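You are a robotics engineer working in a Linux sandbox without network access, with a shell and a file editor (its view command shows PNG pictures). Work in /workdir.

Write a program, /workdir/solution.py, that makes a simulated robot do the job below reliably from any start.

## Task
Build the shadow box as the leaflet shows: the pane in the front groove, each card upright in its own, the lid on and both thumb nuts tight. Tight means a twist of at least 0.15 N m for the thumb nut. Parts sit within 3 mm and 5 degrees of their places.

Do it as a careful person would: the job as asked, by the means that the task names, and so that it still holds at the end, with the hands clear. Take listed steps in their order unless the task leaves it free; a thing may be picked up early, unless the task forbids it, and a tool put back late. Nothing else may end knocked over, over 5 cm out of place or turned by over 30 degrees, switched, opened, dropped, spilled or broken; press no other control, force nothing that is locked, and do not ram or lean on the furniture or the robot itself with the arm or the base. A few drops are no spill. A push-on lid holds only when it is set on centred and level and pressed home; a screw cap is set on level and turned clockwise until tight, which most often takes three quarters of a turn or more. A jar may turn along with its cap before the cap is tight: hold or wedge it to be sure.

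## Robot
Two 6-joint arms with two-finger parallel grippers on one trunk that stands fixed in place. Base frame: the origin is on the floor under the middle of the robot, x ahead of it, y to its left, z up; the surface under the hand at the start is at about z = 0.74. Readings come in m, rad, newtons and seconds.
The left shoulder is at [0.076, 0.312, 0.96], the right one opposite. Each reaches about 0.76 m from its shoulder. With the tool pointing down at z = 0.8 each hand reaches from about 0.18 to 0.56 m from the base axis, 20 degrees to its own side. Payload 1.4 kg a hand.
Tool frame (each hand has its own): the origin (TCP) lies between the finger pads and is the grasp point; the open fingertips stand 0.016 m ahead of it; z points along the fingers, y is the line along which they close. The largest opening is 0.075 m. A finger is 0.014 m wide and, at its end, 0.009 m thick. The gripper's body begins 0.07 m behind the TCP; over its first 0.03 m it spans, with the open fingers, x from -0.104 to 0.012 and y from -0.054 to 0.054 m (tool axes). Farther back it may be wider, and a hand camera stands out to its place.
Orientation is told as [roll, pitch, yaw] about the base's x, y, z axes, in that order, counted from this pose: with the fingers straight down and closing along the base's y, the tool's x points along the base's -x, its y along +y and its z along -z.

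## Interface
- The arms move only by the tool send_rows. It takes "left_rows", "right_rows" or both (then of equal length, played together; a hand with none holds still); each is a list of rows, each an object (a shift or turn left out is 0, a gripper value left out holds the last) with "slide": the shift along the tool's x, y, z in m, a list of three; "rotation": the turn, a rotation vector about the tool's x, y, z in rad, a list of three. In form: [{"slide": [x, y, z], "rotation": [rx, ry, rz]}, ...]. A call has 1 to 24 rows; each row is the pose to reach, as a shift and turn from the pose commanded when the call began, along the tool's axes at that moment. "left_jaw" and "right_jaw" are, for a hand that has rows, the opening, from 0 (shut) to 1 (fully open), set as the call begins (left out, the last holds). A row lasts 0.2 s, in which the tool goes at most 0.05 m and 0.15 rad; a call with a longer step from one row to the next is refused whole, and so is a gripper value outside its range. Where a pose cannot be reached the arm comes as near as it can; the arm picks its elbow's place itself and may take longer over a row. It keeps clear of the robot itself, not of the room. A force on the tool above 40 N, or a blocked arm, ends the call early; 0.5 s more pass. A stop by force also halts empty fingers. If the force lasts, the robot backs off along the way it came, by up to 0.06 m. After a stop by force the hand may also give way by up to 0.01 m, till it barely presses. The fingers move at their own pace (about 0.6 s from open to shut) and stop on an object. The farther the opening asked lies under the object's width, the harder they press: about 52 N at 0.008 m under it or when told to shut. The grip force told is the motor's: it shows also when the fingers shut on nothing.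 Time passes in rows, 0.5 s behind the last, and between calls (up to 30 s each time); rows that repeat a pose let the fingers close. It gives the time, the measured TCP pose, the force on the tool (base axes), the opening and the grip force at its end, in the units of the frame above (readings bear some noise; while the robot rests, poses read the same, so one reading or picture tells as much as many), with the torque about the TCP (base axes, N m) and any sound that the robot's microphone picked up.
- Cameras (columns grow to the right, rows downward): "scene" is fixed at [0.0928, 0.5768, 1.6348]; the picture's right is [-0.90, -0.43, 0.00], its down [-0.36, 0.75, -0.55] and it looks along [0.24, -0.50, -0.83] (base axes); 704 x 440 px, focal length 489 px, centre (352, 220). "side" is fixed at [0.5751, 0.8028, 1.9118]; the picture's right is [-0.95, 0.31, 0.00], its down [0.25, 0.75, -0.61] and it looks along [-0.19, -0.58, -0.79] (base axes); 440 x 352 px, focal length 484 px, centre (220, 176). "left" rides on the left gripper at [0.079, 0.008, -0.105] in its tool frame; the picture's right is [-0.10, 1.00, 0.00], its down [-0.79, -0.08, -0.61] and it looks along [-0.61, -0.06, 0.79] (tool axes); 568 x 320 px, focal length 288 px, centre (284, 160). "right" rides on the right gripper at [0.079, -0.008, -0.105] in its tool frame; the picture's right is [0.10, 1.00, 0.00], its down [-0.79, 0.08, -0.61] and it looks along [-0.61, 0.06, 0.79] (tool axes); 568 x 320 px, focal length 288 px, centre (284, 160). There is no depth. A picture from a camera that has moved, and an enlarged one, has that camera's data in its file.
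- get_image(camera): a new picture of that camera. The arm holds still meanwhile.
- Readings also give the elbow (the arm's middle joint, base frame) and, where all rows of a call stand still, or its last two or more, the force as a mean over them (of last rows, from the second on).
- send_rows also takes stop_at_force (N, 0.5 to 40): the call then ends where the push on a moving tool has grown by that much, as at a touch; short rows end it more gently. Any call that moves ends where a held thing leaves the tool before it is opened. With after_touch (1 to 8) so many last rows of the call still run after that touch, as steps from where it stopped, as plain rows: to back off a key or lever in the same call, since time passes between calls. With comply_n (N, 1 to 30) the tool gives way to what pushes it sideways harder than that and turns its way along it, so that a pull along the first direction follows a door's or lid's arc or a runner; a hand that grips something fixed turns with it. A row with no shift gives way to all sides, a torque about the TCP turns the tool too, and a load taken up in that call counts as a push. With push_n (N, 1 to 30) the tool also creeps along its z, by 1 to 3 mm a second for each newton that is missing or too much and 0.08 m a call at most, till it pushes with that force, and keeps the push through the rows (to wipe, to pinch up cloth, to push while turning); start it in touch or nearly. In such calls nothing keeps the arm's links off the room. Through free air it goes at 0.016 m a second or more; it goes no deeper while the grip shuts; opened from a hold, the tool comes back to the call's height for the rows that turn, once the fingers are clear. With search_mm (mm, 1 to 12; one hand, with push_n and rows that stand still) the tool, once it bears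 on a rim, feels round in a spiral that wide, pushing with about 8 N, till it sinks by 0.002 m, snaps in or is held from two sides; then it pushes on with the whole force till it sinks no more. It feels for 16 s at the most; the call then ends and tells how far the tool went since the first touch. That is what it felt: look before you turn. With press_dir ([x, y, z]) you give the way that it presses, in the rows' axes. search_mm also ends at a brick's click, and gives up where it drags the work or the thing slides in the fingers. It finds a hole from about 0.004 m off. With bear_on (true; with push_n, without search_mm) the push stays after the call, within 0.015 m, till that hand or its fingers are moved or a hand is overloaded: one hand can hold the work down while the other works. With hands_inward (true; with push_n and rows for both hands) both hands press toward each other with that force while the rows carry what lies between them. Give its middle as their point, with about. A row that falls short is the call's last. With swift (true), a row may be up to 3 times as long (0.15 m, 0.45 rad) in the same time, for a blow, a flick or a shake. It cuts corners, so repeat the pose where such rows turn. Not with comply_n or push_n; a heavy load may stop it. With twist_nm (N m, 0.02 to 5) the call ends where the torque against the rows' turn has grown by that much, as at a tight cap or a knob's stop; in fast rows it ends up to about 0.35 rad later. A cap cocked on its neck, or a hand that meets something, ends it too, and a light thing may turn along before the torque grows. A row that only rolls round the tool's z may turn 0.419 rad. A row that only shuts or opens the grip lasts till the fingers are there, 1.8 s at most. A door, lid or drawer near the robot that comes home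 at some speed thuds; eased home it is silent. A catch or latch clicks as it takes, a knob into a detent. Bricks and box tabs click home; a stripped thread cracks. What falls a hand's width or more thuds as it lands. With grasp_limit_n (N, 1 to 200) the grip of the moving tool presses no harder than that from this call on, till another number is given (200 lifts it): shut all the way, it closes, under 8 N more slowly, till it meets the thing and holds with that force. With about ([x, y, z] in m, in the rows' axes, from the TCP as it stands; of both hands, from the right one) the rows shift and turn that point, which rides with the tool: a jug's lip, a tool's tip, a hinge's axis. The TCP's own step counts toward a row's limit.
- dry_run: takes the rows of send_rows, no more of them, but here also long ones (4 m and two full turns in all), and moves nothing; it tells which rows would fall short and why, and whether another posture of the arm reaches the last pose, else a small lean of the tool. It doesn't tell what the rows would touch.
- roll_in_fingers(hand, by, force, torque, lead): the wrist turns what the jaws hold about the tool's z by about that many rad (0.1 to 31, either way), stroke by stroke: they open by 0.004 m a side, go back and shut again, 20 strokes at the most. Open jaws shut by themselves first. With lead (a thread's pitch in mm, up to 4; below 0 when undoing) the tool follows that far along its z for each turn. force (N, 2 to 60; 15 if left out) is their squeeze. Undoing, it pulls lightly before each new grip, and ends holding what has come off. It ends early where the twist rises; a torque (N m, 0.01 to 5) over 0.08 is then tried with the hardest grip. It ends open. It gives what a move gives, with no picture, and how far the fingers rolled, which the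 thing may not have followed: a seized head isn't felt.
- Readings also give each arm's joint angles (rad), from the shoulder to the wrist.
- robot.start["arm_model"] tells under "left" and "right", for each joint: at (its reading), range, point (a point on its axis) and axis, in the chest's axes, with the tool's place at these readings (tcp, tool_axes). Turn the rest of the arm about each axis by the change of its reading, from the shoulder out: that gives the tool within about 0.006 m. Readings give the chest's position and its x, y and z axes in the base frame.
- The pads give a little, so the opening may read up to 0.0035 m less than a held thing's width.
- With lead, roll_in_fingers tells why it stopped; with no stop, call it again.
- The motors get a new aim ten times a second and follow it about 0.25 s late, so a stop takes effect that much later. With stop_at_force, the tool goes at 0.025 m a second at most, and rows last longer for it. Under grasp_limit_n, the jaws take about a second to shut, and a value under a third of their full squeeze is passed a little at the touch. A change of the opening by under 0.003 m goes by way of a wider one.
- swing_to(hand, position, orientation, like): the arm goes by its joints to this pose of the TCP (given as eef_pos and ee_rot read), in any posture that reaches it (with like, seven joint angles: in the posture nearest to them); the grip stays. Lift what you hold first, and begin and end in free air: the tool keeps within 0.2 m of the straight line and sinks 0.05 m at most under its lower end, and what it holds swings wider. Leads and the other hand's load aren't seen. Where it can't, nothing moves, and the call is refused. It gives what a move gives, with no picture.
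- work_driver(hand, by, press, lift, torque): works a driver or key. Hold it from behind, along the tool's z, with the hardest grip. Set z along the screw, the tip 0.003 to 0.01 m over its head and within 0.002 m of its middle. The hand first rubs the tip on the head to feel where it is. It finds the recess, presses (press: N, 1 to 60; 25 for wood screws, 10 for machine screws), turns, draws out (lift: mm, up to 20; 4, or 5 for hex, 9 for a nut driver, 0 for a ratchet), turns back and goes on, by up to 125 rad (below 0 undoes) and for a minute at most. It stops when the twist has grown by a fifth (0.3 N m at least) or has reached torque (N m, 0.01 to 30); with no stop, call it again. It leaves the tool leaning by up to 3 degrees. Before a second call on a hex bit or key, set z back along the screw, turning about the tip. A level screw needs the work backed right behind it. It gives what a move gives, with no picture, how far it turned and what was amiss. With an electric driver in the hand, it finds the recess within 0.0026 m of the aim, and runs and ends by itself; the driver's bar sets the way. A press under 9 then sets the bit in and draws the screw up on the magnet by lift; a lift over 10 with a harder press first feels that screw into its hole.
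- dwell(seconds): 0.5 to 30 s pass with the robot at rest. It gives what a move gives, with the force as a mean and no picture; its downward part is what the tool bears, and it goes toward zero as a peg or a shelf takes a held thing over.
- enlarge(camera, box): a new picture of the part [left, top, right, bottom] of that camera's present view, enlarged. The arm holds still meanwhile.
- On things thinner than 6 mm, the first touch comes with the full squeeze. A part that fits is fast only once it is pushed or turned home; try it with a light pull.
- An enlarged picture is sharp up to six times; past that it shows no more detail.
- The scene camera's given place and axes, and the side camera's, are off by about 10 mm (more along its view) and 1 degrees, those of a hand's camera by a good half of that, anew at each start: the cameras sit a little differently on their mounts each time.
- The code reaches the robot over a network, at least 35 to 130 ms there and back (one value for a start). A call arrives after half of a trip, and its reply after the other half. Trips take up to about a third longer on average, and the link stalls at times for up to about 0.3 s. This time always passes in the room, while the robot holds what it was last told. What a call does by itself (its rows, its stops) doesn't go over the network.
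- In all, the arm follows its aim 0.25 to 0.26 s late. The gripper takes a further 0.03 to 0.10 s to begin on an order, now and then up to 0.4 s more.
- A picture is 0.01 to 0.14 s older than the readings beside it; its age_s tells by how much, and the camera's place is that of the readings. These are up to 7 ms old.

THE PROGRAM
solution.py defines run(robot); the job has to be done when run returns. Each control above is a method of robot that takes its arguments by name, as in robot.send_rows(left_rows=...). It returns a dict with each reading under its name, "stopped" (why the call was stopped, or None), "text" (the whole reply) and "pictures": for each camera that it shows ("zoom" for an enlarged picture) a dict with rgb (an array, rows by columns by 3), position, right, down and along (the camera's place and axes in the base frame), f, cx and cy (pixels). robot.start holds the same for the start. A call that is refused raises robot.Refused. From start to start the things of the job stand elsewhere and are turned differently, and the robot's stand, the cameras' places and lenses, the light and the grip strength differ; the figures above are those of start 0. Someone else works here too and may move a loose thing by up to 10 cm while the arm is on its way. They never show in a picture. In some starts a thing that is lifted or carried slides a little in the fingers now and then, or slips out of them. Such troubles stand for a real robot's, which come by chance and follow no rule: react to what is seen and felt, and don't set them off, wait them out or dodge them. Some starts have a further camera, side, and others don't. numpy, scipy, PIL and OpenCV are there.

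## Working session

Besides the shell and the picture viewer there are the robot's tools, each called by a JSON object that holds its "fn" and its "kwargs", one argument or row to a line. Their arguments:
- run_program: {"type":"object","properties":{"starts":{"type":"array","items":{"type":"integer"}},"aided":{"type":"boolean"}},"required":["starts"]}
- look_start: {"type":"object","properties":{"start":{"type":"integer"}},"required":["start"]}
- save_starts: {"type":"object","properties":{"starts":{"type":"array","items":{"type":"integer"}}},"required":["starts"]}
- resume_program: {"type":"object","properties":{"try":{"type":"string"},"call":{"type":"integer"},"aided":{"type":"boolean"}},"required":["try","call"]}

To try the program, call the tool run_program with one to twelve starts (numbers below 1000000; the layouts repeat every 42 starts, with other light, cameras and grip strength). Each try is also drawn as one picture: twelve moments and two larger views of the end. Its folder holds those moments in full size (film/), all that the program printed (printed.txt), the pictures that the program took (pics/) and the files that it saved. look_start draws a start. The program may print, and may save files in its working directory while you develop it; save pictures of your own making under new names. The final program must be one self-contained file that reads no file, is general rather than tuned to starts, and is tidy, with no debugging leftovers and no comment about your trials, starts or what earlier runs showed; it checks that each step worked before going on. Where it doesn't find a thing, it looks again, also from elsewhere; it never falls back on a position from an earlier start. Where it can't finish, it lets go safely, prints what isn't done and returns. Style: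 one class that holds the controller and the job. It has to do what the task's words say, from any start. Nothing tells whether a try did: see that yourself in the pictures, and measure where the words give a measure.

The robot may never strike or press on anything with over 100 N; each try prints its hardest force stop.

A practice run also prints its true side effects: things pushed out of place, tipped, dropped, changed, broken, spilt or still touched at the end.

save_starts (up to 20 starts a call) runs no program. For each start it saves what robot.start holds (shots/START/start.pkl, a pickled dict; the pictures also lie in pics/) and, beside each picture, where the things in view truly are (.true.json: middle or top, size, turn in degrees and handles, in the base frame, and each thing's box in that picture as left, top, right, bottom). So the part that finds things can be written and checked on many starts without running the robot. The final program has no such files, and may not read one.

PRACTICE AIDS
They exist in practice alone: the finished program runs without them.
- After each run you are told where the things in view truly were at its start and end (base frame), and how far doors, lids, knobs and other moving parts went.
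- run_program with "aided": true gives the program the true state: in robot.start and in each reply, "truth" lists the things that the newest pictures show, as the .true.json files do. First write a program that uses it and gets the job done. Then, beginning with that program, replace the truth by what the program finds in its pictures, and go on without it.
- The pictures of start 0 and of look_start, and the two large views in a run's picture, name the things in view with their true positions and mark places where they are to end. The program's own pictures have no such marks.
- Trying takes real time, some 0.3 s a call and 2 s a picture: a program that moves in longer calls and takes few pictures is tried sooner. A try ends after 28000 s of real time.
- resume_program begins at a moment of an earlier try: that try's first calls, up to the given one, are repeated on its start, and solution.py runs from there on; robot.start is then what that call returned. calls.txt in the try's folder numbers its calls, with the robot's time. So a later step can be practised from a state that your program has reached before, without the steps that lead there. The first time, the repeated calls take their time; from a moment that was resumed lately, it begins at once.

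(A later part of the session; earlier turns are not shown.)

View /workdir/tmp/a.png

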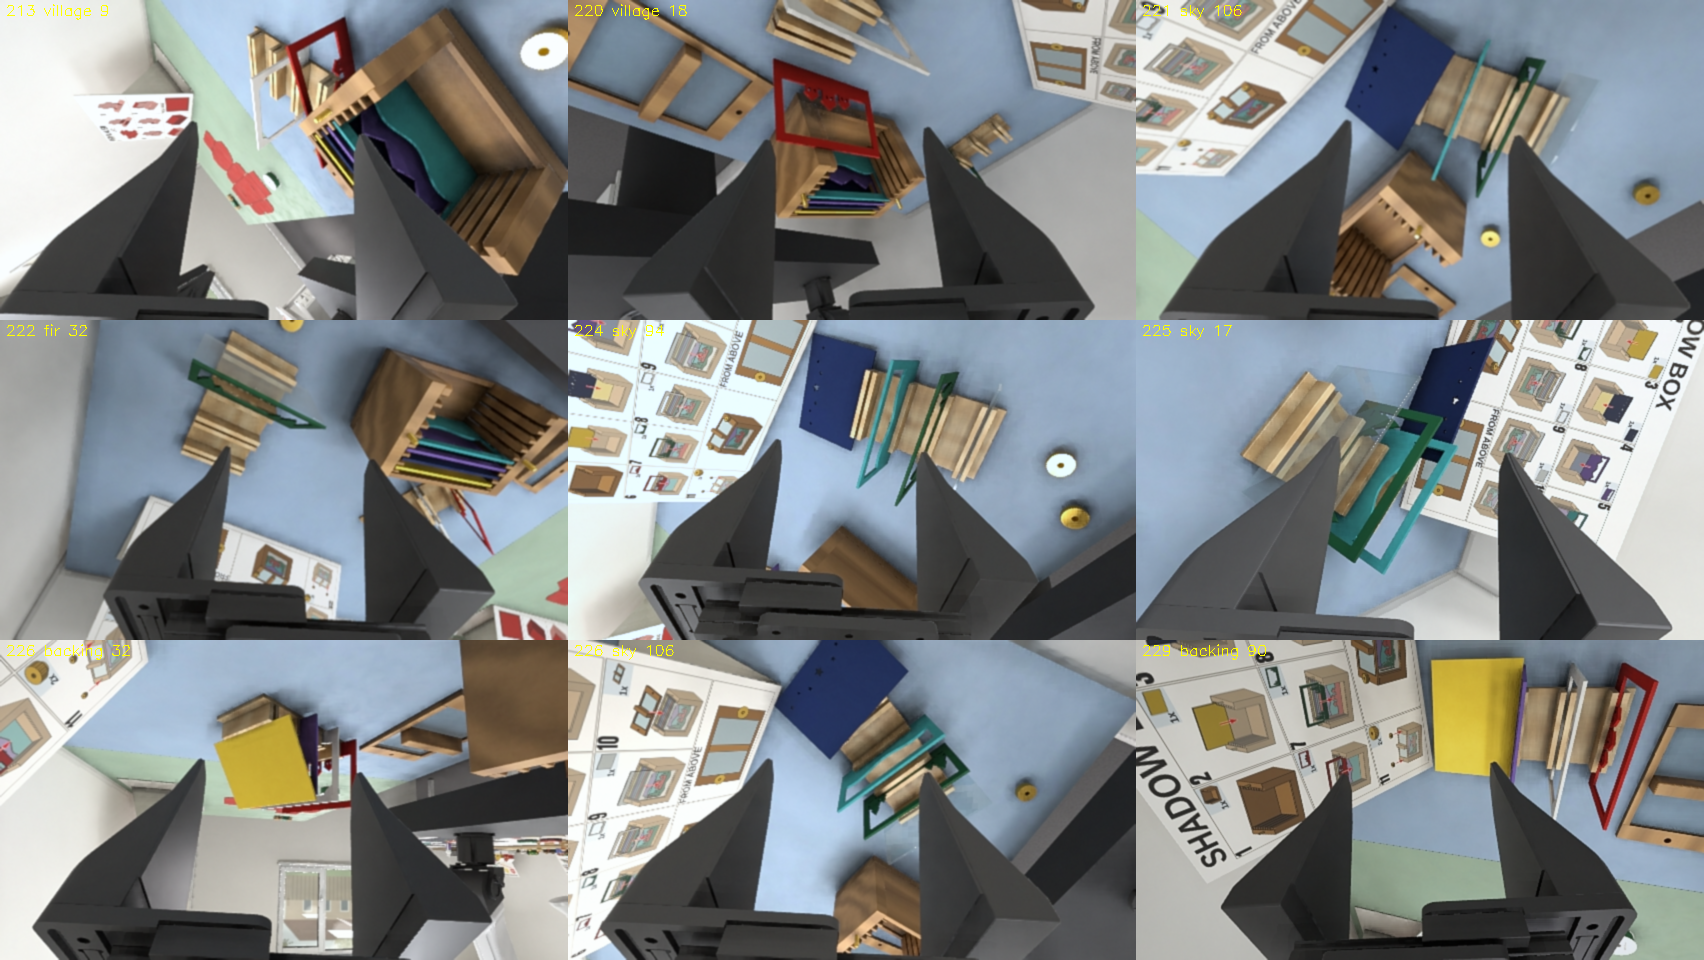

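```bash
cd /workdir && wc -l src/*.py && cat mk.sh && cat src/a_head.py src/b_arm.py src/c_shapes.py src/d_parts.py src/d_zgrips.py
```

```text
  100 src/a_head.py
   49 src/b_arm.py
  101 src/c_shapes.py
  112 src/d_parts.py
   38 src/d_zgrips.py
  225 src/e_vision.py
   78 src/f_space.py
  221 src/g_motion.py
  269 src/h_sight.py
  119 src/i_plan.py
  409 src/j_job.py
 1721 total
#!/bin/bash
# mk.sh [main-file]: development build
cat src/*.py tmp/debug.py ${1:-tmp/main.py} > solution.py && python -c "import solution"
"""Builds the shadow box: eight sheets from back to front, the lid, two thumb nuts.

Things are found by fitting the edges of their known shapes to the pictures: roughly in
the fixed camera, then closely in the hand cameras, relative to the fingers.
"""
import itertools
from contextlib import suppress
from types import SimpleNamespace

import cv2
import numpy as np
from scipy.optimize import least_squares, linear_sum_assignment
from scipy.sparse.csgraph import dijkstra
from scipy.spatial import ConvexHull
from scipy.spatial.transform import Rotation

MM = 0.001
DEG = np.pi / 180
TABLE = 0.74


# ---------------------------------------------------------------- poses (4 x 4 matrices)

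def shift(x=0.0, y=0.0, z=0.0):
    offset = np.stack(np.broadcast_arrays(x, y, z), -1)
    pose = np.tile(np.eye(4), offset.shape[:-1] + (1, 1))
    pose[..., :3, 3] = offset
    return pose


def turn(x=0.0, y=0.0, z=0.0):
    vector = np.stack(np.broadcast_arrays(x, y, z), -1)
    pose = np.tile(np.eye(4), vector.shape[:-1] + (1, 1))
    pose[..., :3, :3] = Rotation.from_rotvec(vector.reshape(-1, 3)).as_matrix().reshape(vector.shape + (3,))
    return pose


def inverse(pose):
    back = pose.copy()
    back[..., :3, :3] = np.swapaxes(pose[..., :3, :3], -1, -2)
    back[..., :3, 3:] = -back[..., :3, :3] @ pose[..., :3, 3:]
    return back


def apply(pose, points):
    moved = np.asarray(points) @ np.swapaxes(pose[..., :3, :3], -1, -2)
    return moved + (pose[..., None, :3, 3] if pose.ndim > 2 else pose[:3, 3])


def step_pose(step):
    return shift(*step[:3]) @ turn(*step[3:])


def step_between(a, b):
    """Shift and rotation vector that lead from pose a to pose b, in a's axes."""
    rel = inverse(a) @ b
    return np.r_[rel[:3, 3], Rotation.from_matrix(rel[:3, :3]).as_rotvec()]


def along(a, b, shares):
    """Poses on the straight way from a to b."""
    step = np.multiply.outer(step_between(a, b), shares)
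    return a @ shift(*step[:3]) @ turn(*step[3:])


def gap(a, b):
    step = step_between(a, b)
    return np.linalg.norm(step[:3]), np.linalg.norm(step[3:])


def close(a, b):
    distance, angle = gap(a, b)
    return distance < 0.022 and angle < 0.2


def standing(x, y, yaw, z=TABLE):
    return shift(x, y, z) @ turn(z=yaw)


def yaw_of(pose):
    return np.arctan2(pose[..., 1, 0], pose[..., 0, 0])


def level(pose):
    return standing(pose[0, 3], pose[1, 3], yaw_of(pose))


def wrap(angle, period=2 * np.pi):
    return (angle + period / 2) % period - period / 2


def grid(*axes):
    return np.stack(np.meshgrid(*axes, indexing='ij'), -1).reshape(-1, len(axes))


SAME = np.eye(4)
DOWN = turn(y=np.pi)
FACINGS = turn(z=np.array([0, np.pi]))


# ---------------------------------------------------------------- the arms

SIDE = {'left': -1, 'right': 1}
OTHER = {'left': 'right', 'right': 'left'}
JOINT_LOW = np.array([-2.583, -1.536, 0.035, -1.536, 0.035, -2.059])
JOINT_HIGH = np.array([3.019, 2.059, 3.054, 1.536, 3.107, 2.059])
UPPER_ARM, FOREARM, WRIST_LINK = 0.264, np.hypot(0.06, 0.245), 0.074
FOREARM_BEND = np.arctan2(0.06, 0.245)
WRIST_TO_TCP = shift(0.044, 0, 0.1663)
CAMERA_POINT = np.array([0.079, 0, -0.105, 1])


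def shoulder(hand):
    return shift(0.06, -0.3 * SIDE[hand], 0.96)


def within_range(motors):
    return np.clip(motors, JOINT_LOW + 0.004, JOINT_HIGH - 0.004)


def link_poses(hand, joints):
    """Poses of the forearm (at the elbow), the wrist link and the tool."""
    q, side = np.moveaxis(np.asarray(joints), -1, 0), SIDE[hand]
    elbow = shoulder(hand) @ turn(z=side * q[0]) @ shift(0.02) @ turn(y=q[1]) @ shift(z=UPPER_ARM) @ turn(y=q[2])
    wrist = elbow @ shift(-0.06, 0, 0.245) @ turn(y=q[3])
    tool = wrist @ shift(z=WRIST_LINK) @ turn(x=side * (q[4] - np.pi / 2)) @ turn(z=side * q[5]) @ WRIST_TO_TCP
    return elbow, wrist, tool


def joints_for(hand, tool):
    """Joint angles for tool poses, and how far (0.1 m counts 1) the arm is from full stretch or its own column."""
    side, rows = SIDE[hand], np.moveaxis(tool[..., :3, :], -2, 0)
    x, y, z = (row @ inverse(WRIST_TO_TCP)[:, 3] - at for row, at in zip(rows, shoulder(hand)[:3, 3]))
    bearing = np.arctan2(y, x)
    cos, sin = np.cos(bearing)[..., None], np.sin(bearing)[..., None]
    outward, across = cos * rows[0] + sin * rows[1], cos * rows[1] - sin * rows[0]
    pitch = np.arctan2(outward[..., 2], rows[2][..., 2]) % (2 * np.pi)
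    swing = np.arcsin(np.clip(-across[..., 2], -1, 1))
    roll = np.arctan2(across[..., 0], across[..., 1])
    out, up = np.hypot(x, y) - 0.02 - WRIST_LINK * np.sin(pitch), z - WRIST_LINK * np.cos(pitch)
    span = np.hypot(out, up)
    bend = np.arccos(np.clip((span ** 2 - UPPER_ARM ** 2 - FOREARM ** 2) / (2 * UPPER_ARM * FOREARM), -1, 1))
    lift = np.arctan2(out, up) - np.arctan2(FOREARM * np.sin(bend), UPPER_ARM + FOREARM * np.cos(bend))
    bend = bend + FOREARM_BEND
    joints = np.stack([side * bearing, lift, bend, pitch - lift - bend, np.pi / 2 + side * swing, side * roll], -1)
    off_column = np.hypot(*(row @ CAMERA_POINT - at for row, at in zip(rows[:2], shoulder(hand)[:2, 3]))) - 0.075
    return joints, 10 * np.minimum(UPPER_ARM + FOREARM - span, off_column)


# ---------------------------------------------------------------- shapes (sizes in mm)

def block(xs, ys, zs):
    return grid(xs, ys, zs).astype(float)


def ring(radius, z, x=0.0, sides=24):
    angle = np.arange(sides) * 2 * np.pi / sides
    return np.c_[x + radius * np.cos(angle), radius * np.sin(angle), np.full(sides, z)]


def mirrored(solids):
    return solids + [np.asarray(solid) * [-1, 1, 1] for solid in solids]


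def facets(corners):
    """Planes and edges (two ends, two face normals) of a convex solid."""
    hull = ConvexHull(corners)
    planes, face = np.unique(hull.equations.round(6) + 0.0, axis=0, return_inverse=True)
    face = face.ravel()
    edges = [(*hull.points[np.delete(hull.simplices[i], k)], planes[face[i], :3], planes[face[j], :3])
             for i, others in enumerate(hull.neighbors) for k, j in enumerate(others)
             if face[i] < face[j]]
    return planes, edges


def hole_rim(x, z, radius):
    rim = ring(radius, z, x, 12)
    return [(a, b, np.array([0.0, 0.0, 1.0]), ([x, 0, z] - (a + b) / 2) / radius)
            for a, b in zip(rim, np.roll(rim, 1, 0))]


def spread_out(points, count):
    """The indices of so many of the points, each as far as can be from those before."""
    chosen, distance = [0], np.full(len(points), np.inf)
    while len(chosen) < min(count, len(points)):
        distance = np.minimum(distance, np.linalg.norm(points - points[chosen[-1]], axis=1))
        chosen.append(distance.argmax())
    return chosen


def sparse(points, count):
    return points[spread_out(points, count)]


def balls_in(low, high):
    """Centres and radii of balls that fill a block."""
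    radius = (high - low).min() / 2
    counts = 1 + np.ceil((high - low - 2.01 * radius) / max(1.4 * radius, 20 * MM)).astype(int)
    centres = grid(*[np.linspace(a + radius, b - radius, n) for a, b, n in zip(low, high, counts)])
    return np.c_[centres, np.full(len(centres), radius)]


def make_shape(solids, colour=None, rims=(), outside=(), spacing=4.0, glass=()):
    """Convex solids, points along those edges that stand free, and points in and around them."""
    parts = [facets(solid) for solid in solids]
    shape = SimpleNamespace(colour=colour, opaque=colour is not None, solids=[solid * MM for solid in solids],
                            planes=[planes * [1, 1, 1, MM] for planes, _ in parts],
                            outside=np.reshape(outside, (-1, 3)) * MM)
    shape.screens = shape.planes * shape.opaque + [facets(solid)[0] * [1, 1, 1, MM] for solid in glass]
    shape.low, shape.high = np.vstack(shape.solids).min(0), np.vstack(shape.solids).max(0)
    shape.bounds = [(s.min(0), s.max(0)) for s in shape.solids] if len(solids) < 6 else [(shape.low, shape.high)]
    shape.balls = np.vstack([balls_in(*bounds) for bounds in shape.bounds])
    cloud = np.random.default_rng(0).uniform(shape.low, shape.high, (3000, 3))
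    shape.inside = sparse(cloud[depth_in(shape, cloud) > 0], 48)
    rows = []
    for is_rim, edges in ((0, [e for _, edges in parts for e in edges]), (1, rims)):
        for a, b, first, second in edges:
            length = np.linalg.norm(b - a)
            count = max(1, round(length / spacing))
            rows += [np.r_[(a + (b - a) * (k + 0.5) / count) * MM, (b - a) / length, first, second, is_rim]
                     for k in range(count)]
    rows = np.array(rows)
    points, first, second = rows[:, :3], rows[:, 6:9], rows[:, 9:12]
    inward = -(first + second) / np.linalg.norm(first + second, axis=1)[:, None]
    touching = sum(depth_in(shape, points + 0.2 * MM * (normal + 0.5 * inward)) > 0 for normal in (first, second))
    rows = rows[(touching == 0) | (rows[:, 12] == 1)]
    shape.points, shape.along, shape.first, shape.second = np.split(rows[:, :12], 4, axis=1)
    shape.sharp = (shape.first * shape.second).sum(1) < 0.75
    return shape


def depth_in(shape, points):
    """How far inside the shape the points lie (below zero: outside)."""
    return np.max([-(points @ planes[:, :3].T + planes[:, 3]).max(-1) for planes in shape.planes], axis=0)


def hidden_by(shape, pose, eye, points):
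    """Whether the shape lies between the eye and each point."""
    local = inverse(pose)
    eye, lines = apply(local, eye), (points - eye) @ local[:3, :3].T
    hidden = np.zeros(len(points), bool)
    for planes in shape.screens:
        room = -(planes[:, :3] @ eye + planes[:, 3]) - 0.03 * MM
        rate = lines @ planes[:, :3].T
        with np.errstate(divide='ignore', invalid='ignore'):
            at = room / rate
        enter = np.where(rate < 0, at, 0).max(1)
        leave = np.where(rate >= 0, at, 1).min(1)
        hidden |= enter < np.minimum(leave, 1)
    return hidden


# ---------------------------------------------------------------- the parts and the hand

# A colour: hue and its leeway (degrees), least and most saturation, least and most brightness.
WOOD = (-54, 14, 0.21, 1.1, 0, 300)
PALE_WOOD = (-58, 17, 0.13, 0.65, 35, 300)
BRASS = (-77, 11, 0.45, 1.3, 12, 300)
BLACK = (0, 200, -1, 0.2, -20, 120)
WHITE = (0, 200, -1, 0.1, 120, 300)
MAT = (136, 16, 0.11, 0.25, 60, 300)

# From the back groove to the front one: colour (none: clear), and the height of the part below its window.
SHEETS = {
    'backing': ((-82, 11, 0.45, 1.4, 25, 300), 100),
    'sky': ((119, 15, 0.27, 1.0, -20, 150), 100),
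    'mountain': ((67, 22, 0.22, 1.0, 10, 300), 60),
    'hill': ((179, 15, 0.25, 1.2, 10, 300), 44),
    'village': ((-4, 18, 0.4, 2.5, 0, 300), 22),
    'fir': ((-154, 16, 0.14, 1.2, -20, 200), 18),
    'snow': ((0, 200, -1, 0.09, 100, 300), 16),
    'pane': (None, 100),
}
BOX_TOP, BOX_FLOOR, STUD_X, STUD_TOP = 119.0, 18.0, 80.0, 136.0
LID_THICK, LID_TOP, NUT_HIGH, SHEET_HIGH, HOLDER_BASE = 8.0, 26.0, 14.0, 100.0, 6.0
GROOVES = 42.0 - 12.0 * np.arange(8)
SLOTS = np.array([-72.0, -24.0, 24.0, 72.0])
IN_SLOTS = shift(0, SLOTS * MM, HOLDER_BASE * MM)
HOLDERS = {'village holder': ('village', 'snow', 'mountain', 'backing'), 'pane holder': ('pane', 'fir', 'hill', 'sky')}
NUTS = ('first nut', 'second nut')
STEPS = (*SHEETS, 'lid', *NUTS)
TURNS = {'lid': 180, **dict.fromkeys(NUTS, 1)}


def box_shape():
    half = [np.vstack([block((71, 89), (-56, 56), (BOX_FLOOR, BOX_TOP - 5)), block((73.5, 89), (-56, 56), (BOX_TOP,))])]
    for near, far in zip(np.r_[GROOVES + 2, -56], np.r_[50.3, GROOVES - 2]):
        half.append(np.vstack([block((64.7, 71), (near, far), (BOX_FLOOR, BOX_TOP - 5)),
                               block((64.7, 73.5), (near + 2.55, far - 2.55), (BOX_TOP,))]))
    return make_shape(mirrored(half) + [block((-89, 89), (-56, 56), (2, BOX_FLOOR)),
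                                        block((-73.5, 73.5), (50.3, 56), (BOX_FLOOR, BOX_TOP)),
                                        block((-64.7, 64.7), (-56, -50.2), (BOX_FLOOR, 24.4))], WOOD)


def studs_shape():
    stud = np.vstack([ring(3, BOX_TOP, STUD_X, 12), ring(3, STUD_TOP - 1, STUD_X, 12), ring(2, STUD_TOP, STUD_X, 12)])
    return make_shape(mirrored([stud]), BRASS, spacing=3.0)


def lid_shape():
    bars = mirrored([block((66, 89), (-56, 56), (0, LID_THICK))])
    bars += [block((-66, 66), (48.2 * side, 56 * side), (0, LID_THICK)) for side in (-1, 1)]
    around = np.vstack([grid((-100, 100), (-30, 0, 30), (0,)), grid((-60, -20, 20, 60), (-68, 68), (0,)),
                        grid((-50, -35, 35, 50), (-30, -10, 10, 30), (3,))])
    return make_shape(bars + [block((-8, 8), (-47.5, 47.5), (5.5, LID_TOP))], WOOD,
                      hole_rim(STUD_X, LID_THICK, 4) + hole_rim(-STUD_X, LID_THICK, 4), around,
                      glass=[block((-66, 66), (-48.2, 48.2), (2, 5))])


def holder_shape():
    rails = [block((-45, 45), (y + 2 * side, y + 8 * side), (HOLDER_BASE, 28)) for y in SLOTS for side in (-1, 1)]
    return make_shape([block((-45, 45), (-90, 90), (0, HOLDER_BASE))] + rails, PALE_WOOD)


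def nut_shape():
    solids = [np.vstack([ring(12.7, 5), ring(12.7, NUT_HIGH)]), np.vstack([ring(8, 0, sides=12), ring(8, 5, sides=12)])]
    return make_shape(solids, BRASS, hole_rim(0, NUT_HIGH, 3.2), ring(26, 7, sides=40), spacing=2.0)


def sheet_shape(colour, foot):
    thick = (-1.5, 1.5)
    if foot == SHEET_HIGH:
        return make_shape([block((-70, 70), thick, (0, SHEET_HIGH))], colour, spacing=3.0)
    bars = mirrored([block((60, 70), thick, (0, SHEET_HIGH))])
    return make_shape(bars + [block((-60, 60), thick, z) for z in ((0, foot), (90, SHEET_HIGH))], colour, spacing=3.0)


def leaflet_shape():
    """The foot of the leaflet, which stands out against the mat."""
    mat = np.vstack([grid(np.linspace(-195, 195, 14), (-8, -16), (0,)), grid((-222, 222), (0, 8, 16), (0,))])
    return make_shape([np.vstack([block((-210, 210), (0, 3), (0,)), block((-210, 210), (25.5, 28.5), (70,))])],
                      WHITE, outside=mat, spacing=10.0)


def finger_shape(side):
    cuts = [block(x, (0, side * thick), (z,)) for z, x, thick in (
        (15, (-5.9, 6.2), 2.6), (-14.1, (-27.1, 8.3), 6.2), (-30, (-36.6, 9), 12), (-50, (-50.6, 9.9), 19.4),
        (-57, (-69, 10.3), 21.5), (-70, (-100, 11), 21.5))]
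    return make_shape([np.vstack(pair) for pair in zip(cuts, cuts[1:])], BLACK, spacing=2.0)


SHAPES = {name: sheet_shape(*look) for name, look in SHEETS.items()}
SHAPES.update(box=box_shape(), studs=studs_shape(), lid=lid_shape(), holder=holder_shape(), nut=nut_shape(),
              leaflet=leaflet_shape())
SEATED = {name: sheet_shape(colour, SHEET_HIGH) for name, (colour, _) in SHEETS.items()}
FINGERS = {side: finger_shape(side) for side in (-1, 1)}
# Blocks round the rest of the arm, each with the link that carries it (forearm, wrist, tool).
ARM = [(link, make_shape([block(*sides)], BLACK, spacing=100.0)) for link, sides in (
    (0, ((-90, 20), (-42, 42), (-52, 250))), (1, ((-100, 45), (-42, 42), (-45, 110))),
    (2, ((-104, 12), (-58, 58), (-100, -67))), (2, ((-82, -6), (-38, 38), (-166, -100))),
    (2, ((0, 105), (-22, 22), (-136, -92))))]
TRUNK = make_shape([block((-200, 160), (-430, 430), (790, 865))], BLACK, spacing=1000.0)
FINGER_BALLS = {side: np.c_[sparse(shape.points, 20), np.full(20, 3 * MM)] for side, shape in FINGERS.items()}


def fingers(opening):
    return [(shape, shift(y=side * opening / 2)) for side, shape in FINGERS.items()]


def arm_parts(hand, joints, opening):
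    links = link_poses(hand, joints)
    return [(shape, links[link]) for link, shape in ARM] + [(shape, links[2] @ at) for shape, at in fingers(opening)]


# ---------------------------------------------------------------- grips and seats

WIDEST, FINGERTIP = 75 * MM, 16 * MM


def pinches(walls, top, depth, spots, tilts):
    """Tool poses that pinch the top of walls which run along their x, each with how awkward it is."""
    wall, spot, flip, tilt = grid(range(len(walls)), np.array(spots) * MM, (0, np.pi), np.array(tilts) * DEG).T
    tips = walls[wall.astype(int)] @ shift(spot, 0, (top - depth) * MM) @ turn(z=flip) @ DOWN @ turn(y=tilt)
    return tips @ shift(z=-FINGERTIP), 20 * spot ** 2 + 0.09 * (tilt / abs(tilt).max()) ** 2


def make_kind(grips, widths, opening, seats=None, moves=None):
    """How a kind of thing is gripped, what the jaws then read, its seats in the box and its moves there."""
    return SimpleNamespace(grips=grips[0], awkward=grips[1], widths=np.array(widths) * MM, opening=opening * MM,
                           seats=seats, moves=moves)


SHEET_DEPTH, SHEET_DROP, SHEET_HOVER = 14.0, 17.0, 122.0
THREAD_START, PITCH, NUT_JAWS = 6.0, 1 * MM, 40 * MM
TILTS, NUT_TILTS = (-42, -30, -20, -10, 0, 12), (0, 13, 23)
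BOX_BOUNDS = SHAPES['box'].low, SHAPES['box'].high + [0, 0, (STUD_TOP - BOX_TOP) * MM]
BOX_WALLS = np.array([shift(y=53 * MM), *(FACINGS @ shift(77 * MM) @ turn(z=np.pi / 2))])
ROLLS = turn(z=np.arange(0, 360, 20) * DEG)
ON_NUT = shift(z=6.5 * MM + FINGERTIP) @ DOWN
ON_STUDS = shift(np.array([[-STUD_X], [STUD_X]]) * MM, 0, (BOX_TOP + LID_THICK) * MM)
KINDS = {name: make_kind(pinches(SAME[None], SHEET_HIGH, SHEET_DEPTH, (-50, -25, 0, 25, 50), TILTS), (0.9, 4.5), 34,
                         shift(0, groove * MM, BOX_FLOOR * MM) @ FACINGS, shift(z=np.array([SHEET_DROP, SHEET_HOVER]) * MM))
         for name, groove in zip(SHEETS, GROOVES)}
KINDS.update({name: make_kind(pinches(ROLLS[:len(ROLLS) // 2], NUT_HIGH, 10.5, (0,), NUT_TILTS), (21, 28), 44,
                              (ON_STUDS @ ROLLS).reshape(-1, 4, 4), np.array([*turn(z=np.array([-0.6, 0.6])), shift(z=0.03)]))
              for name in NUTS})
KINDS.update({name: make_kind(pinches(IN_SLOTS[:3], SHEET_HIGH, 20, (-30, 0, 30), TILTS), (0.9, 4.5), 34) for name in HOLDERS})
KINDS.update(box=make_kind(pinches(BOX_WALLS, BOX_TOP, 25, (-35, 0, 35), TILTS), (3, 27), 50),
             lid=make_kind(pinches(turn(z=np.pi / 2)[None], LID_TOP, 16, (0,), TILTS), (12, 18), 44,
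                           shift(z=BOX_TOP * MM) @ FACINGS, shift(z=np.array([0, 0.035]))))
```

```bash
cd /workdir && cat src/e_vision.py src/f_space.py
```

```text
# ---------------------------------------------------------------- pictures

def chroma(rgb):
    logs = np.log(np.asarray(rgb, np.float32) + 12)
    return logs[..., 0] - logs[..., 1], logs[..., 2] - logs[..., 1]


def white_balance(picture):
    """Channel gains that make the robot's dark parts grey."""
    rgb = cv2.blur(np.asarray(picture['rgb'], np.float32), (5, 5)).reshape(-1, 3)
    dark = rgb[(rgb.mean(1) > 25) & (rgb.mean(1) < 75) & (np.hypot(*chroma(rgb)) < 0.25)]
    return np.float32(np.median(dark[:, 1:2] / dark, axis=0)) if len(dark) > 100 else np.ones(3, np.float32)


def likeness(colour, rgb):
    """From 0 to 1: how well pixels suit a colour. An overexposed pixel may be further off in hue."""
    hue, leeway, palest, deepest, darkest, brightest = colour
    red, blue = chroma(rgb)
    off = abs(wrap(np.degrees(np.arctan2(blue, red)) - hue, 360))
    depth, level, glare = np.hypot(red, blue), rgb.mean(-1), np.clip(rgb.max(-1) - 220, 0, 25)
    room = [(leeway + glare - off) / 6, (depth - palest * (1 - glare / 80)) / 0.05, (deepest - depth) / 0.05,
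            (level - darkest) / 20, (brightest - level) / 20]
    return np.clip(np.min(room, axis=0) + 0.5, 0, 1)


def tinted(inner, outer):
    """From 0 to 1: how much the inner pixels look like the outer ones under the pale blue veil of a clear sheet."""
    veil = inner - 0.72 * outer
    level, blue = veil.mean(-1), veil[..., 1:].mean(-1) - veil[..., 0]
    return np.clip(np.min([(level - 12) / 12, (95 - level) / 20, (blue - 2.5) / 4, (26 - blue) / 8], axis=0) + 0.5, 0, 1)


def camera_pose(picture):
    pose = shift(*picture['position'])
    pose[:3, :3] = Rotation.from_matrix(np.array([picture['right'], picture['down'], picture['along']]).T).as_matrix()
    return pose


def make_lens(picture, pose):
    return SimpleNamespace(pose=pose, f=picture['f'], centre=np.array([picture['cx'], picture['cy']]) - 0.5,
                           size=np.array(picture['rgb'].shape[1::-1]))


def make_view(picture, pose, gains):
    """A picture with its lens, its camera's pose, and the things that may block its sight."""
    image = cv2.GaussianBlur(np.asarray(picture['rgb'], np.float32) * gains, (0, 0), 0.7)
    return SimpleNamespace(**vars(make_lens(picture, pose)), image=image, blockers=[], layers={})


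def project(view, points):
    local = apply(inverse(view.pose), points)
    return local[..., :2] / np.maximum(local[..., 2:], 0.005) * view.f + view.centre


def rays(view, pixels):
    return np.c_[(pixels - view.centre) / view.f, np.ones(len(pixels))] @ view.pose[:3, :3].T


def in_frame(view, pixels, border=2):
    return ((pixels > border) & (pixels < view.size - 1 - border)).all(-1)


def sample(image, pixels):
    pixels = np.float32(pixels)
    return cv2.remap(image, pixels[..., 0], pixels[..., 1], cv2.INTER_LINEAR, borderMode=cv2.BORDER_REPLICATE)


def covered(view, things):
    """One where the opaque ones of these (shape, pose) lie in the picture, zero elsewhere."""
    mask = np.zeros(view.image.shape[:2], np.float32)
    for shape, pose in things:
        for solid in shape.solids if shape.opaque else ():
            if (apply(inverse(view.pose) @ pose, solid)[:, 2] > 0.005).all():
                cv2.fillConvexPoly(mask, cv2.convexHull(np.int32(project(view, apply(pose, solid)).round())), 1)
    return mask


def colour_score(views, parts, poses, probes=48):
    """From 0 to 1 for each pose: how well the parts' colours fill their outlines and stay within them."""
    parts = [part for part in parts if part[0].opaque]
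    within, around = np.zeros((2, len(poses), 2))
    for view in views:
        sight = 1 - covered(view, view.blockers)
        blur = 3 * MM * view.f / np.linalg.norm(poses[:, :3, 3].mean(0) - view.pose[:3, 3])
        cameras = np.float32((inverse(view.pose) @ poses)[:, :3])
        for shape, offset in parts:
            if shape.colour not in view.layers:
                view.layers[shape.colour] = cv2.GaussianBlur(likeness(shape.colour, view.image), (0, 0), blur)
            layers = np.pad(np.dstack([view.layers[shape.colour] * sight, sight]), ((1, 1), (1, 1), (0, 0)))
            points = apply(offset, np.vstack([shape.inside[:probes], shape.outside[::48 // probes]]))
            for batch in (slice(first, first + 20000) for first in range(0, len(poses), 20000)):
                local = cameras[batch] @ np.float32(np.c_[points, np.ones(len(points))].T)
                pixels = local[:, :2] * (view.f / np.maximum(local[:, 2:], 0.005)) + np.float32(view.centre[:, None] + 1)
                found = sample(layers, pixels.swapaxes(1, 2))
                within[batch] += found[:, :probes].sum(1)
                around[batch] += found[:, probes:].sum(1)
    return within[:, 0] / (within[:, 1] + 0.4 * probes * len(parts) + 1e-9) * (1 - around[:, 0] / (around[:, 1] + 1))


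def likely_poses(views, parts, poses, count):
    """The poses with the best colour scores; no two alike."""
    if len(poses) > 4000:
        poses = poses[np.argsort(-colour_score(views, parts, poses, 8))[:max(4000, len(poses) // 25)]]
    score, best = colour_score(views, parts, poses), []
    while len(best) < count and score.max() > 0:
        best.append(poses[score.argmax()])
        near = np.linalg.norm(poses[:, :3, 3] - best[-1][:3, 3], axis=1) < 20 * MM
        score[near & (poses[:, :3, 0] @ best[-1][:3, 0] > 0.94)] = -1
    return best


def visible_edges(view, shape, pose, blockers, rough=False, limit=600):
    """The shape's edge points that the view shows (rough: on its silhouette), with their outward normals."""
    eye = view.pose[:3, 3]
    sight = apply(inverse(pose), eye) - shape.points
    faces = [(normals * sight).sum(1) > 0 for normals in (shape.first, shape.second)]
    outline = faces[0] != faces[1]
    index = np.flatnonzero(outline | (faces[0] & shape.sharp))
    index = index[in_frame(view, project(view, apply(pose, shape.points[index])))]
    points = shape.points[index]
    pixels = project(view, apply(pose, points))
    tangent = project(view, apply(pose, points + MM * shape.along[index])) - pixels
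    normal = tangent[:, ::-1] * [1, -1] / np.maximum(np.linalg.norm(tangent, axis=1), 1e-9)[:, None]
    outward = project(view, apply(pose, points + MM * (shape.first + shape.second)[index])) - pixels
    normal *= np.where((outward * normal).sum(1) < 0, -1, 1)[:, None]
    column, row = np.clip(pixels + 2.5 * normal, 0, view.size - 1).round().astype(int).T
    border = outline[index] & (covered(view, [(shape, pose)])[row, column] == 0)
    keep = np.flatnonzero(border | (not rough))
    for other, where in blockers:
        keep = keep[~hidden_by(other, where, eye, apply(pose, points[keep]))]
    if len(keep) > limit:
        keep = keep[np.linspace(0, len(keep) - 1, limit).astype(int)]
    return SimpleNamespace(points=points[keep], pixels=pixels[keep], normal=normal[keep], border=border[keep],
                           outline=outline[index][keep], length=np.linalg.norm(tangent[keep], axis=1))


def edge_candidates(view, shape, edges, reach):
    """For each edge point, offsets along its normal and how clear an edge of the shape lies there."""
    offsets = np.arange(-reach - 2.5, reach + 2.6, 0.5)
    line = edges.pixels[:, None] + offsets[None, :, None] * edges.normal[:, None]
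    tangent = (edges.normal[:, ::-1] * [1, -1])[:, None]
    colours = sum(sample(view.image, line + k * tangent) for k in (-2, -1, 0, 1, 2)) / 5
    level = np.sqrt(colours[:, 1:-1].mean(-1) + 20) / 11
    slope = np.linalg.norm(colours[:, 2:] - colours[:, :-2], axis=-1) / level
    before, peak, after = slope[:, 3:-5], slope[:, 4:-4], slope[:, 5:-3]
    offsets = offsets[5:-5] + 0.25 * np.clip((before - after) / np.minimum(before + after - 2 * peak, -1e-6), -1, 1)
    if shape.opaque:
        alike = likeness(shape.colour, colours)
        inner, outer = np.maximum(alike[:, :-10], alike[:, 2:-8]), alike[:, 10:]
        suits = np.where(edges.outline[:, None], inner, np.minimum(inner, outer))
        suits = np.where(edges.border[:, None], inner * (1 - 0.75 * np.minimum(outer, alike[:, 8:-2])), suits)
    else:
        suits = np.where(edges.outline[:, None], tinted(colours[:, :-10], colours[:, 10:]), 0.5)
    clear = np.clip((peak - 1.5) / 5, 0, 1) * (peak > before) * (peak >= after) * suits
    return offsets, clear * (1 + 0.25 * np.log1p(peak / 10))


def fit(views, parts, pose, sigma, reaches=(6, 4, 3, 2), prior=None):
    """Moves the pose of a rigid group of (shape, offset) till its edges lie on those in the views.

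    sigma: how far it may stray from the prior, along and about its own axes. reaches: how far
    edges are sought in each round, in pixels. Gives the pose, the share of the visible edge
    points that are matched, their number, and how firmly the pose is held (as a matrix root).
    """
    prior = pose if prior is None else prior
    stiffness = np.diag(1 / np.square(sigma))
    for reach in reaches:
        sets, placed = [], [(shape, pose @ offset) for shape, offset in parts]
        for view, (shape, offset) in itertools.product(views, parts):
            edges = visible_edges(view, shape, pose @ offset, view.blockers + placed, reach > 3)
            if len(edges.points) > 3:
                edges.points = apply(offset, edges.points)
                sets.append((view, edges, *edge_candidates(view, shape, edges, reach)))
        if not sets:
            return SimpleNamespace(pose=pose, share=0.0, count=0, firm=np.sqrt(stiffness))
        for width in (0.7 * reach, 0.45 * reach, 0.3 * reach):
            normal_matrix, pull, matched = stiffness.copy(), stiffness @ step_between(pose, prior), []
            for view, edges, offsets, clear in sets:
                local = apply(inverse(view.pose) @ pose, edges.points)
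                moved = ((project(view, apply(pose, edges.points)) - edges.pixels) * edges.normal).sum(1)
                miss = offsets - moved[:, None]
                merit = clear / (1 + np.square(miss / width)) ** 2
                best = merit.argmax(1)[:, None]
                weight, error = (np.take_along_axis(a, best, 1)[:, 0] for a in (merit, miss))
                slope = np.c_[edges.normal, -(edges.normal * local[:, :2]).sum(1) / local[:, 2]] * view.f / local[:, 2:]
                slope = slope @ view.pose[:3, :3].T @ pose[:3, :3]
                rows = np.c_[slope, np.cross(edges.points, slope)]
                weight = weight / (2.0 * width) ** 2
                normal_matrix += rows.T @ (rows * weight[:, None])
                pull += rows.T @ (error * weight)
                matched.append((np.minimum(clear, 1) * np.exp(-0.5 * np.square(miss / 0.8))).max(1))
            pose = pose @ step_pose(np.linalg.solve(normal_matrix, pull))
    matched = np.concatenate(matched)
    spread = np.linalg.inv(normal_matrix) + np.diag(np.square([0.15 * MM] * 3 + [0.08 * DEG] * 3))
    return SimpleNamespace(pose=pose, share=matched.mean(), count=matched.sum(),
                           firm=np.linalg.inv(np.linalg.cholesky(spread)))


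def reconcile(near, far):
    """The poses of two things on which two views agree best, given both fits in each; the far camera may be anywhere."""
    fits = [*near, *far]

    def poses(x):
        first, second, third = (found.pose @ step_pose(step) for found, step in zip(fits, x.reshape(3, 6)))
        return first, second, third, third @ inverse(first) @ second

    def misses(x):
        return np.concatenate([found.firm @ step_between(found.pose, pose) for found, pose in zip(fits, poses(x))])

    return poses(least_squares(misses, np.zeros(18), x_scale=MM).x)[:2]


def best_of(fits):
    return max(fits, key=lambda found: found.count * found.share)


def clearly_better(found, other):
    """The first of two fits, unless the other one matches clearly more edges."""
    return other if other.count > 1.12 * found.count + 10 else found


def trusted(found):
    return found.share > 0.33 and found.count > 18


# ---------------------------------------------------------------- free space

def slab(xs, ys, zs):
    return SAME, *np.array([xs, ys, zs]).T


def blocks_of(things):
    return [(pose, low, high) for shape, pose in things for low, high in shape.bounds]


def padded(blocks):
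    return [(pose, low - 0.015, high + 0.015) for pose, low, high in blocks]


def moved_balls(pose, balls):
    centres = apply(pose, balls[:, :3])
    return np.concatenate([centres, np.broadcast_to(balls[:, 3:], centres.shape[:-1] + (1,))], -1)


def clearance(balls, blocks):
    """For each set of balls, the least distance to the blocks (below zero: inside one); 0.1 m at most."""
    least, balls = np.full(balls.shape[:-2], 0.1), np.float32(balls)
    for pose, low, high in blocks:
        local = (balls[..., :3] - np.float32(apply(pose, (low + high) / 2))) @ np.float32(pose[:3, :3])
        x, y, z = np.moveaxis(abs(local) - np.float32(high - low) / 2, -1, 0)
        outside = np.sqrt(np.maximum(x, 0) ** 2 + np.maximum(y, 0) ** 2 + np.maximum(z, 0) ** 2)
        inside = np.minimum(np.maximum(np.maximum(x, y), z), 0)
        least = np.minimum(least, (outside + inside - balls[..., 3]).min(-1, initial=0.1))
    return least


def in_sight(eyes, marks, blocks):
    """For each eye, the share of the marks that the blocks do not hide from it."""
    lines = marks[:, None] + (eyes[:, None, None] - marks[:, None]) * np.linspace(0.03, 0.8, 20)[:, None]
    return (clearance(np.concatenate([lines, 0 * lines[..., :1]], -1), blocks) > 0).mean(1)


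def arm_balls(hand, joints, opening, load=()):
    links = link_poses(hand, joints)
    sets = [(links[link], shape.balls) for link, shape in ARM]
    sets += [(links[2] @ shift(y=side * opening / 2), balls) for side, balls in FINGER_BALLS.items()]
    sets += [(links[2] @ offset, shape.balls) for shape, offset in load]
    return np.concatenate([moved_balls(*pair) for pair in sets], -2)


JOINT_LEVERS = np.array([0.45, 0.5, 0.4, 0.27, 0.2, 0.14])
PARKS = grid((-0.5, -0.25, 0, 0.25), (-0.45, -0.25), (0.9, 1.3, 1.6, 1.9), (1.0, 1.4), (np.pi / 2,), (0,))
DETOURS = grid((0,), (0, -0.12, -0.26, -0.5), (-0.2, 0, 0.25), (-0.25, 0, 0.2), (0,), (0,))


def joint_line(start, goal, step):
    return np.linspace(start, goal, 2 + int(joint_way(start, goal) / step))


def joint_way(a, b):
    return np.linalg.norm((a - b) * JOINT_LEVERS, axis=-1)


def find_route(start, goal, space, wanted):
    """Corners of a short way through joint space that keeps its distance; space gives that distance."""
    vias = np.vstack([end + DETOURS for end in (start, goal, (start + goal) / 2)])
    vias = vias[((vias > JOINT_LOW + 0.05) & (vias < JOINT_HIGH - 0.05)).all(1)]
    nodes = np.vstack([start, goal, vias[space(vias) > 0.4 * wanted]])
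    cost = joint_way(nodes[:, None], nodes) + 0.03
    tried = set()
    while True:
        before, corners = dijkstra(cost, indices=0, return_predecessors=True)[1], [1]
        while corners[0]:
            corners.insert(0, before[corners[0]])
        fresh = [leg for leg in zip(corners, corners[1:]) if leg not in tried]
        if not fresh:
            return nodes[corners]
        for leg in fresh:
            room = space(joint_line(*nodes[list(leg)], 0.012))
            cost[leg] += 0.03 * np.sum(np.maximum(1 - room / wanted, 0) ** 2 + 30 * (room < 0))
            tried.add(leg)
```

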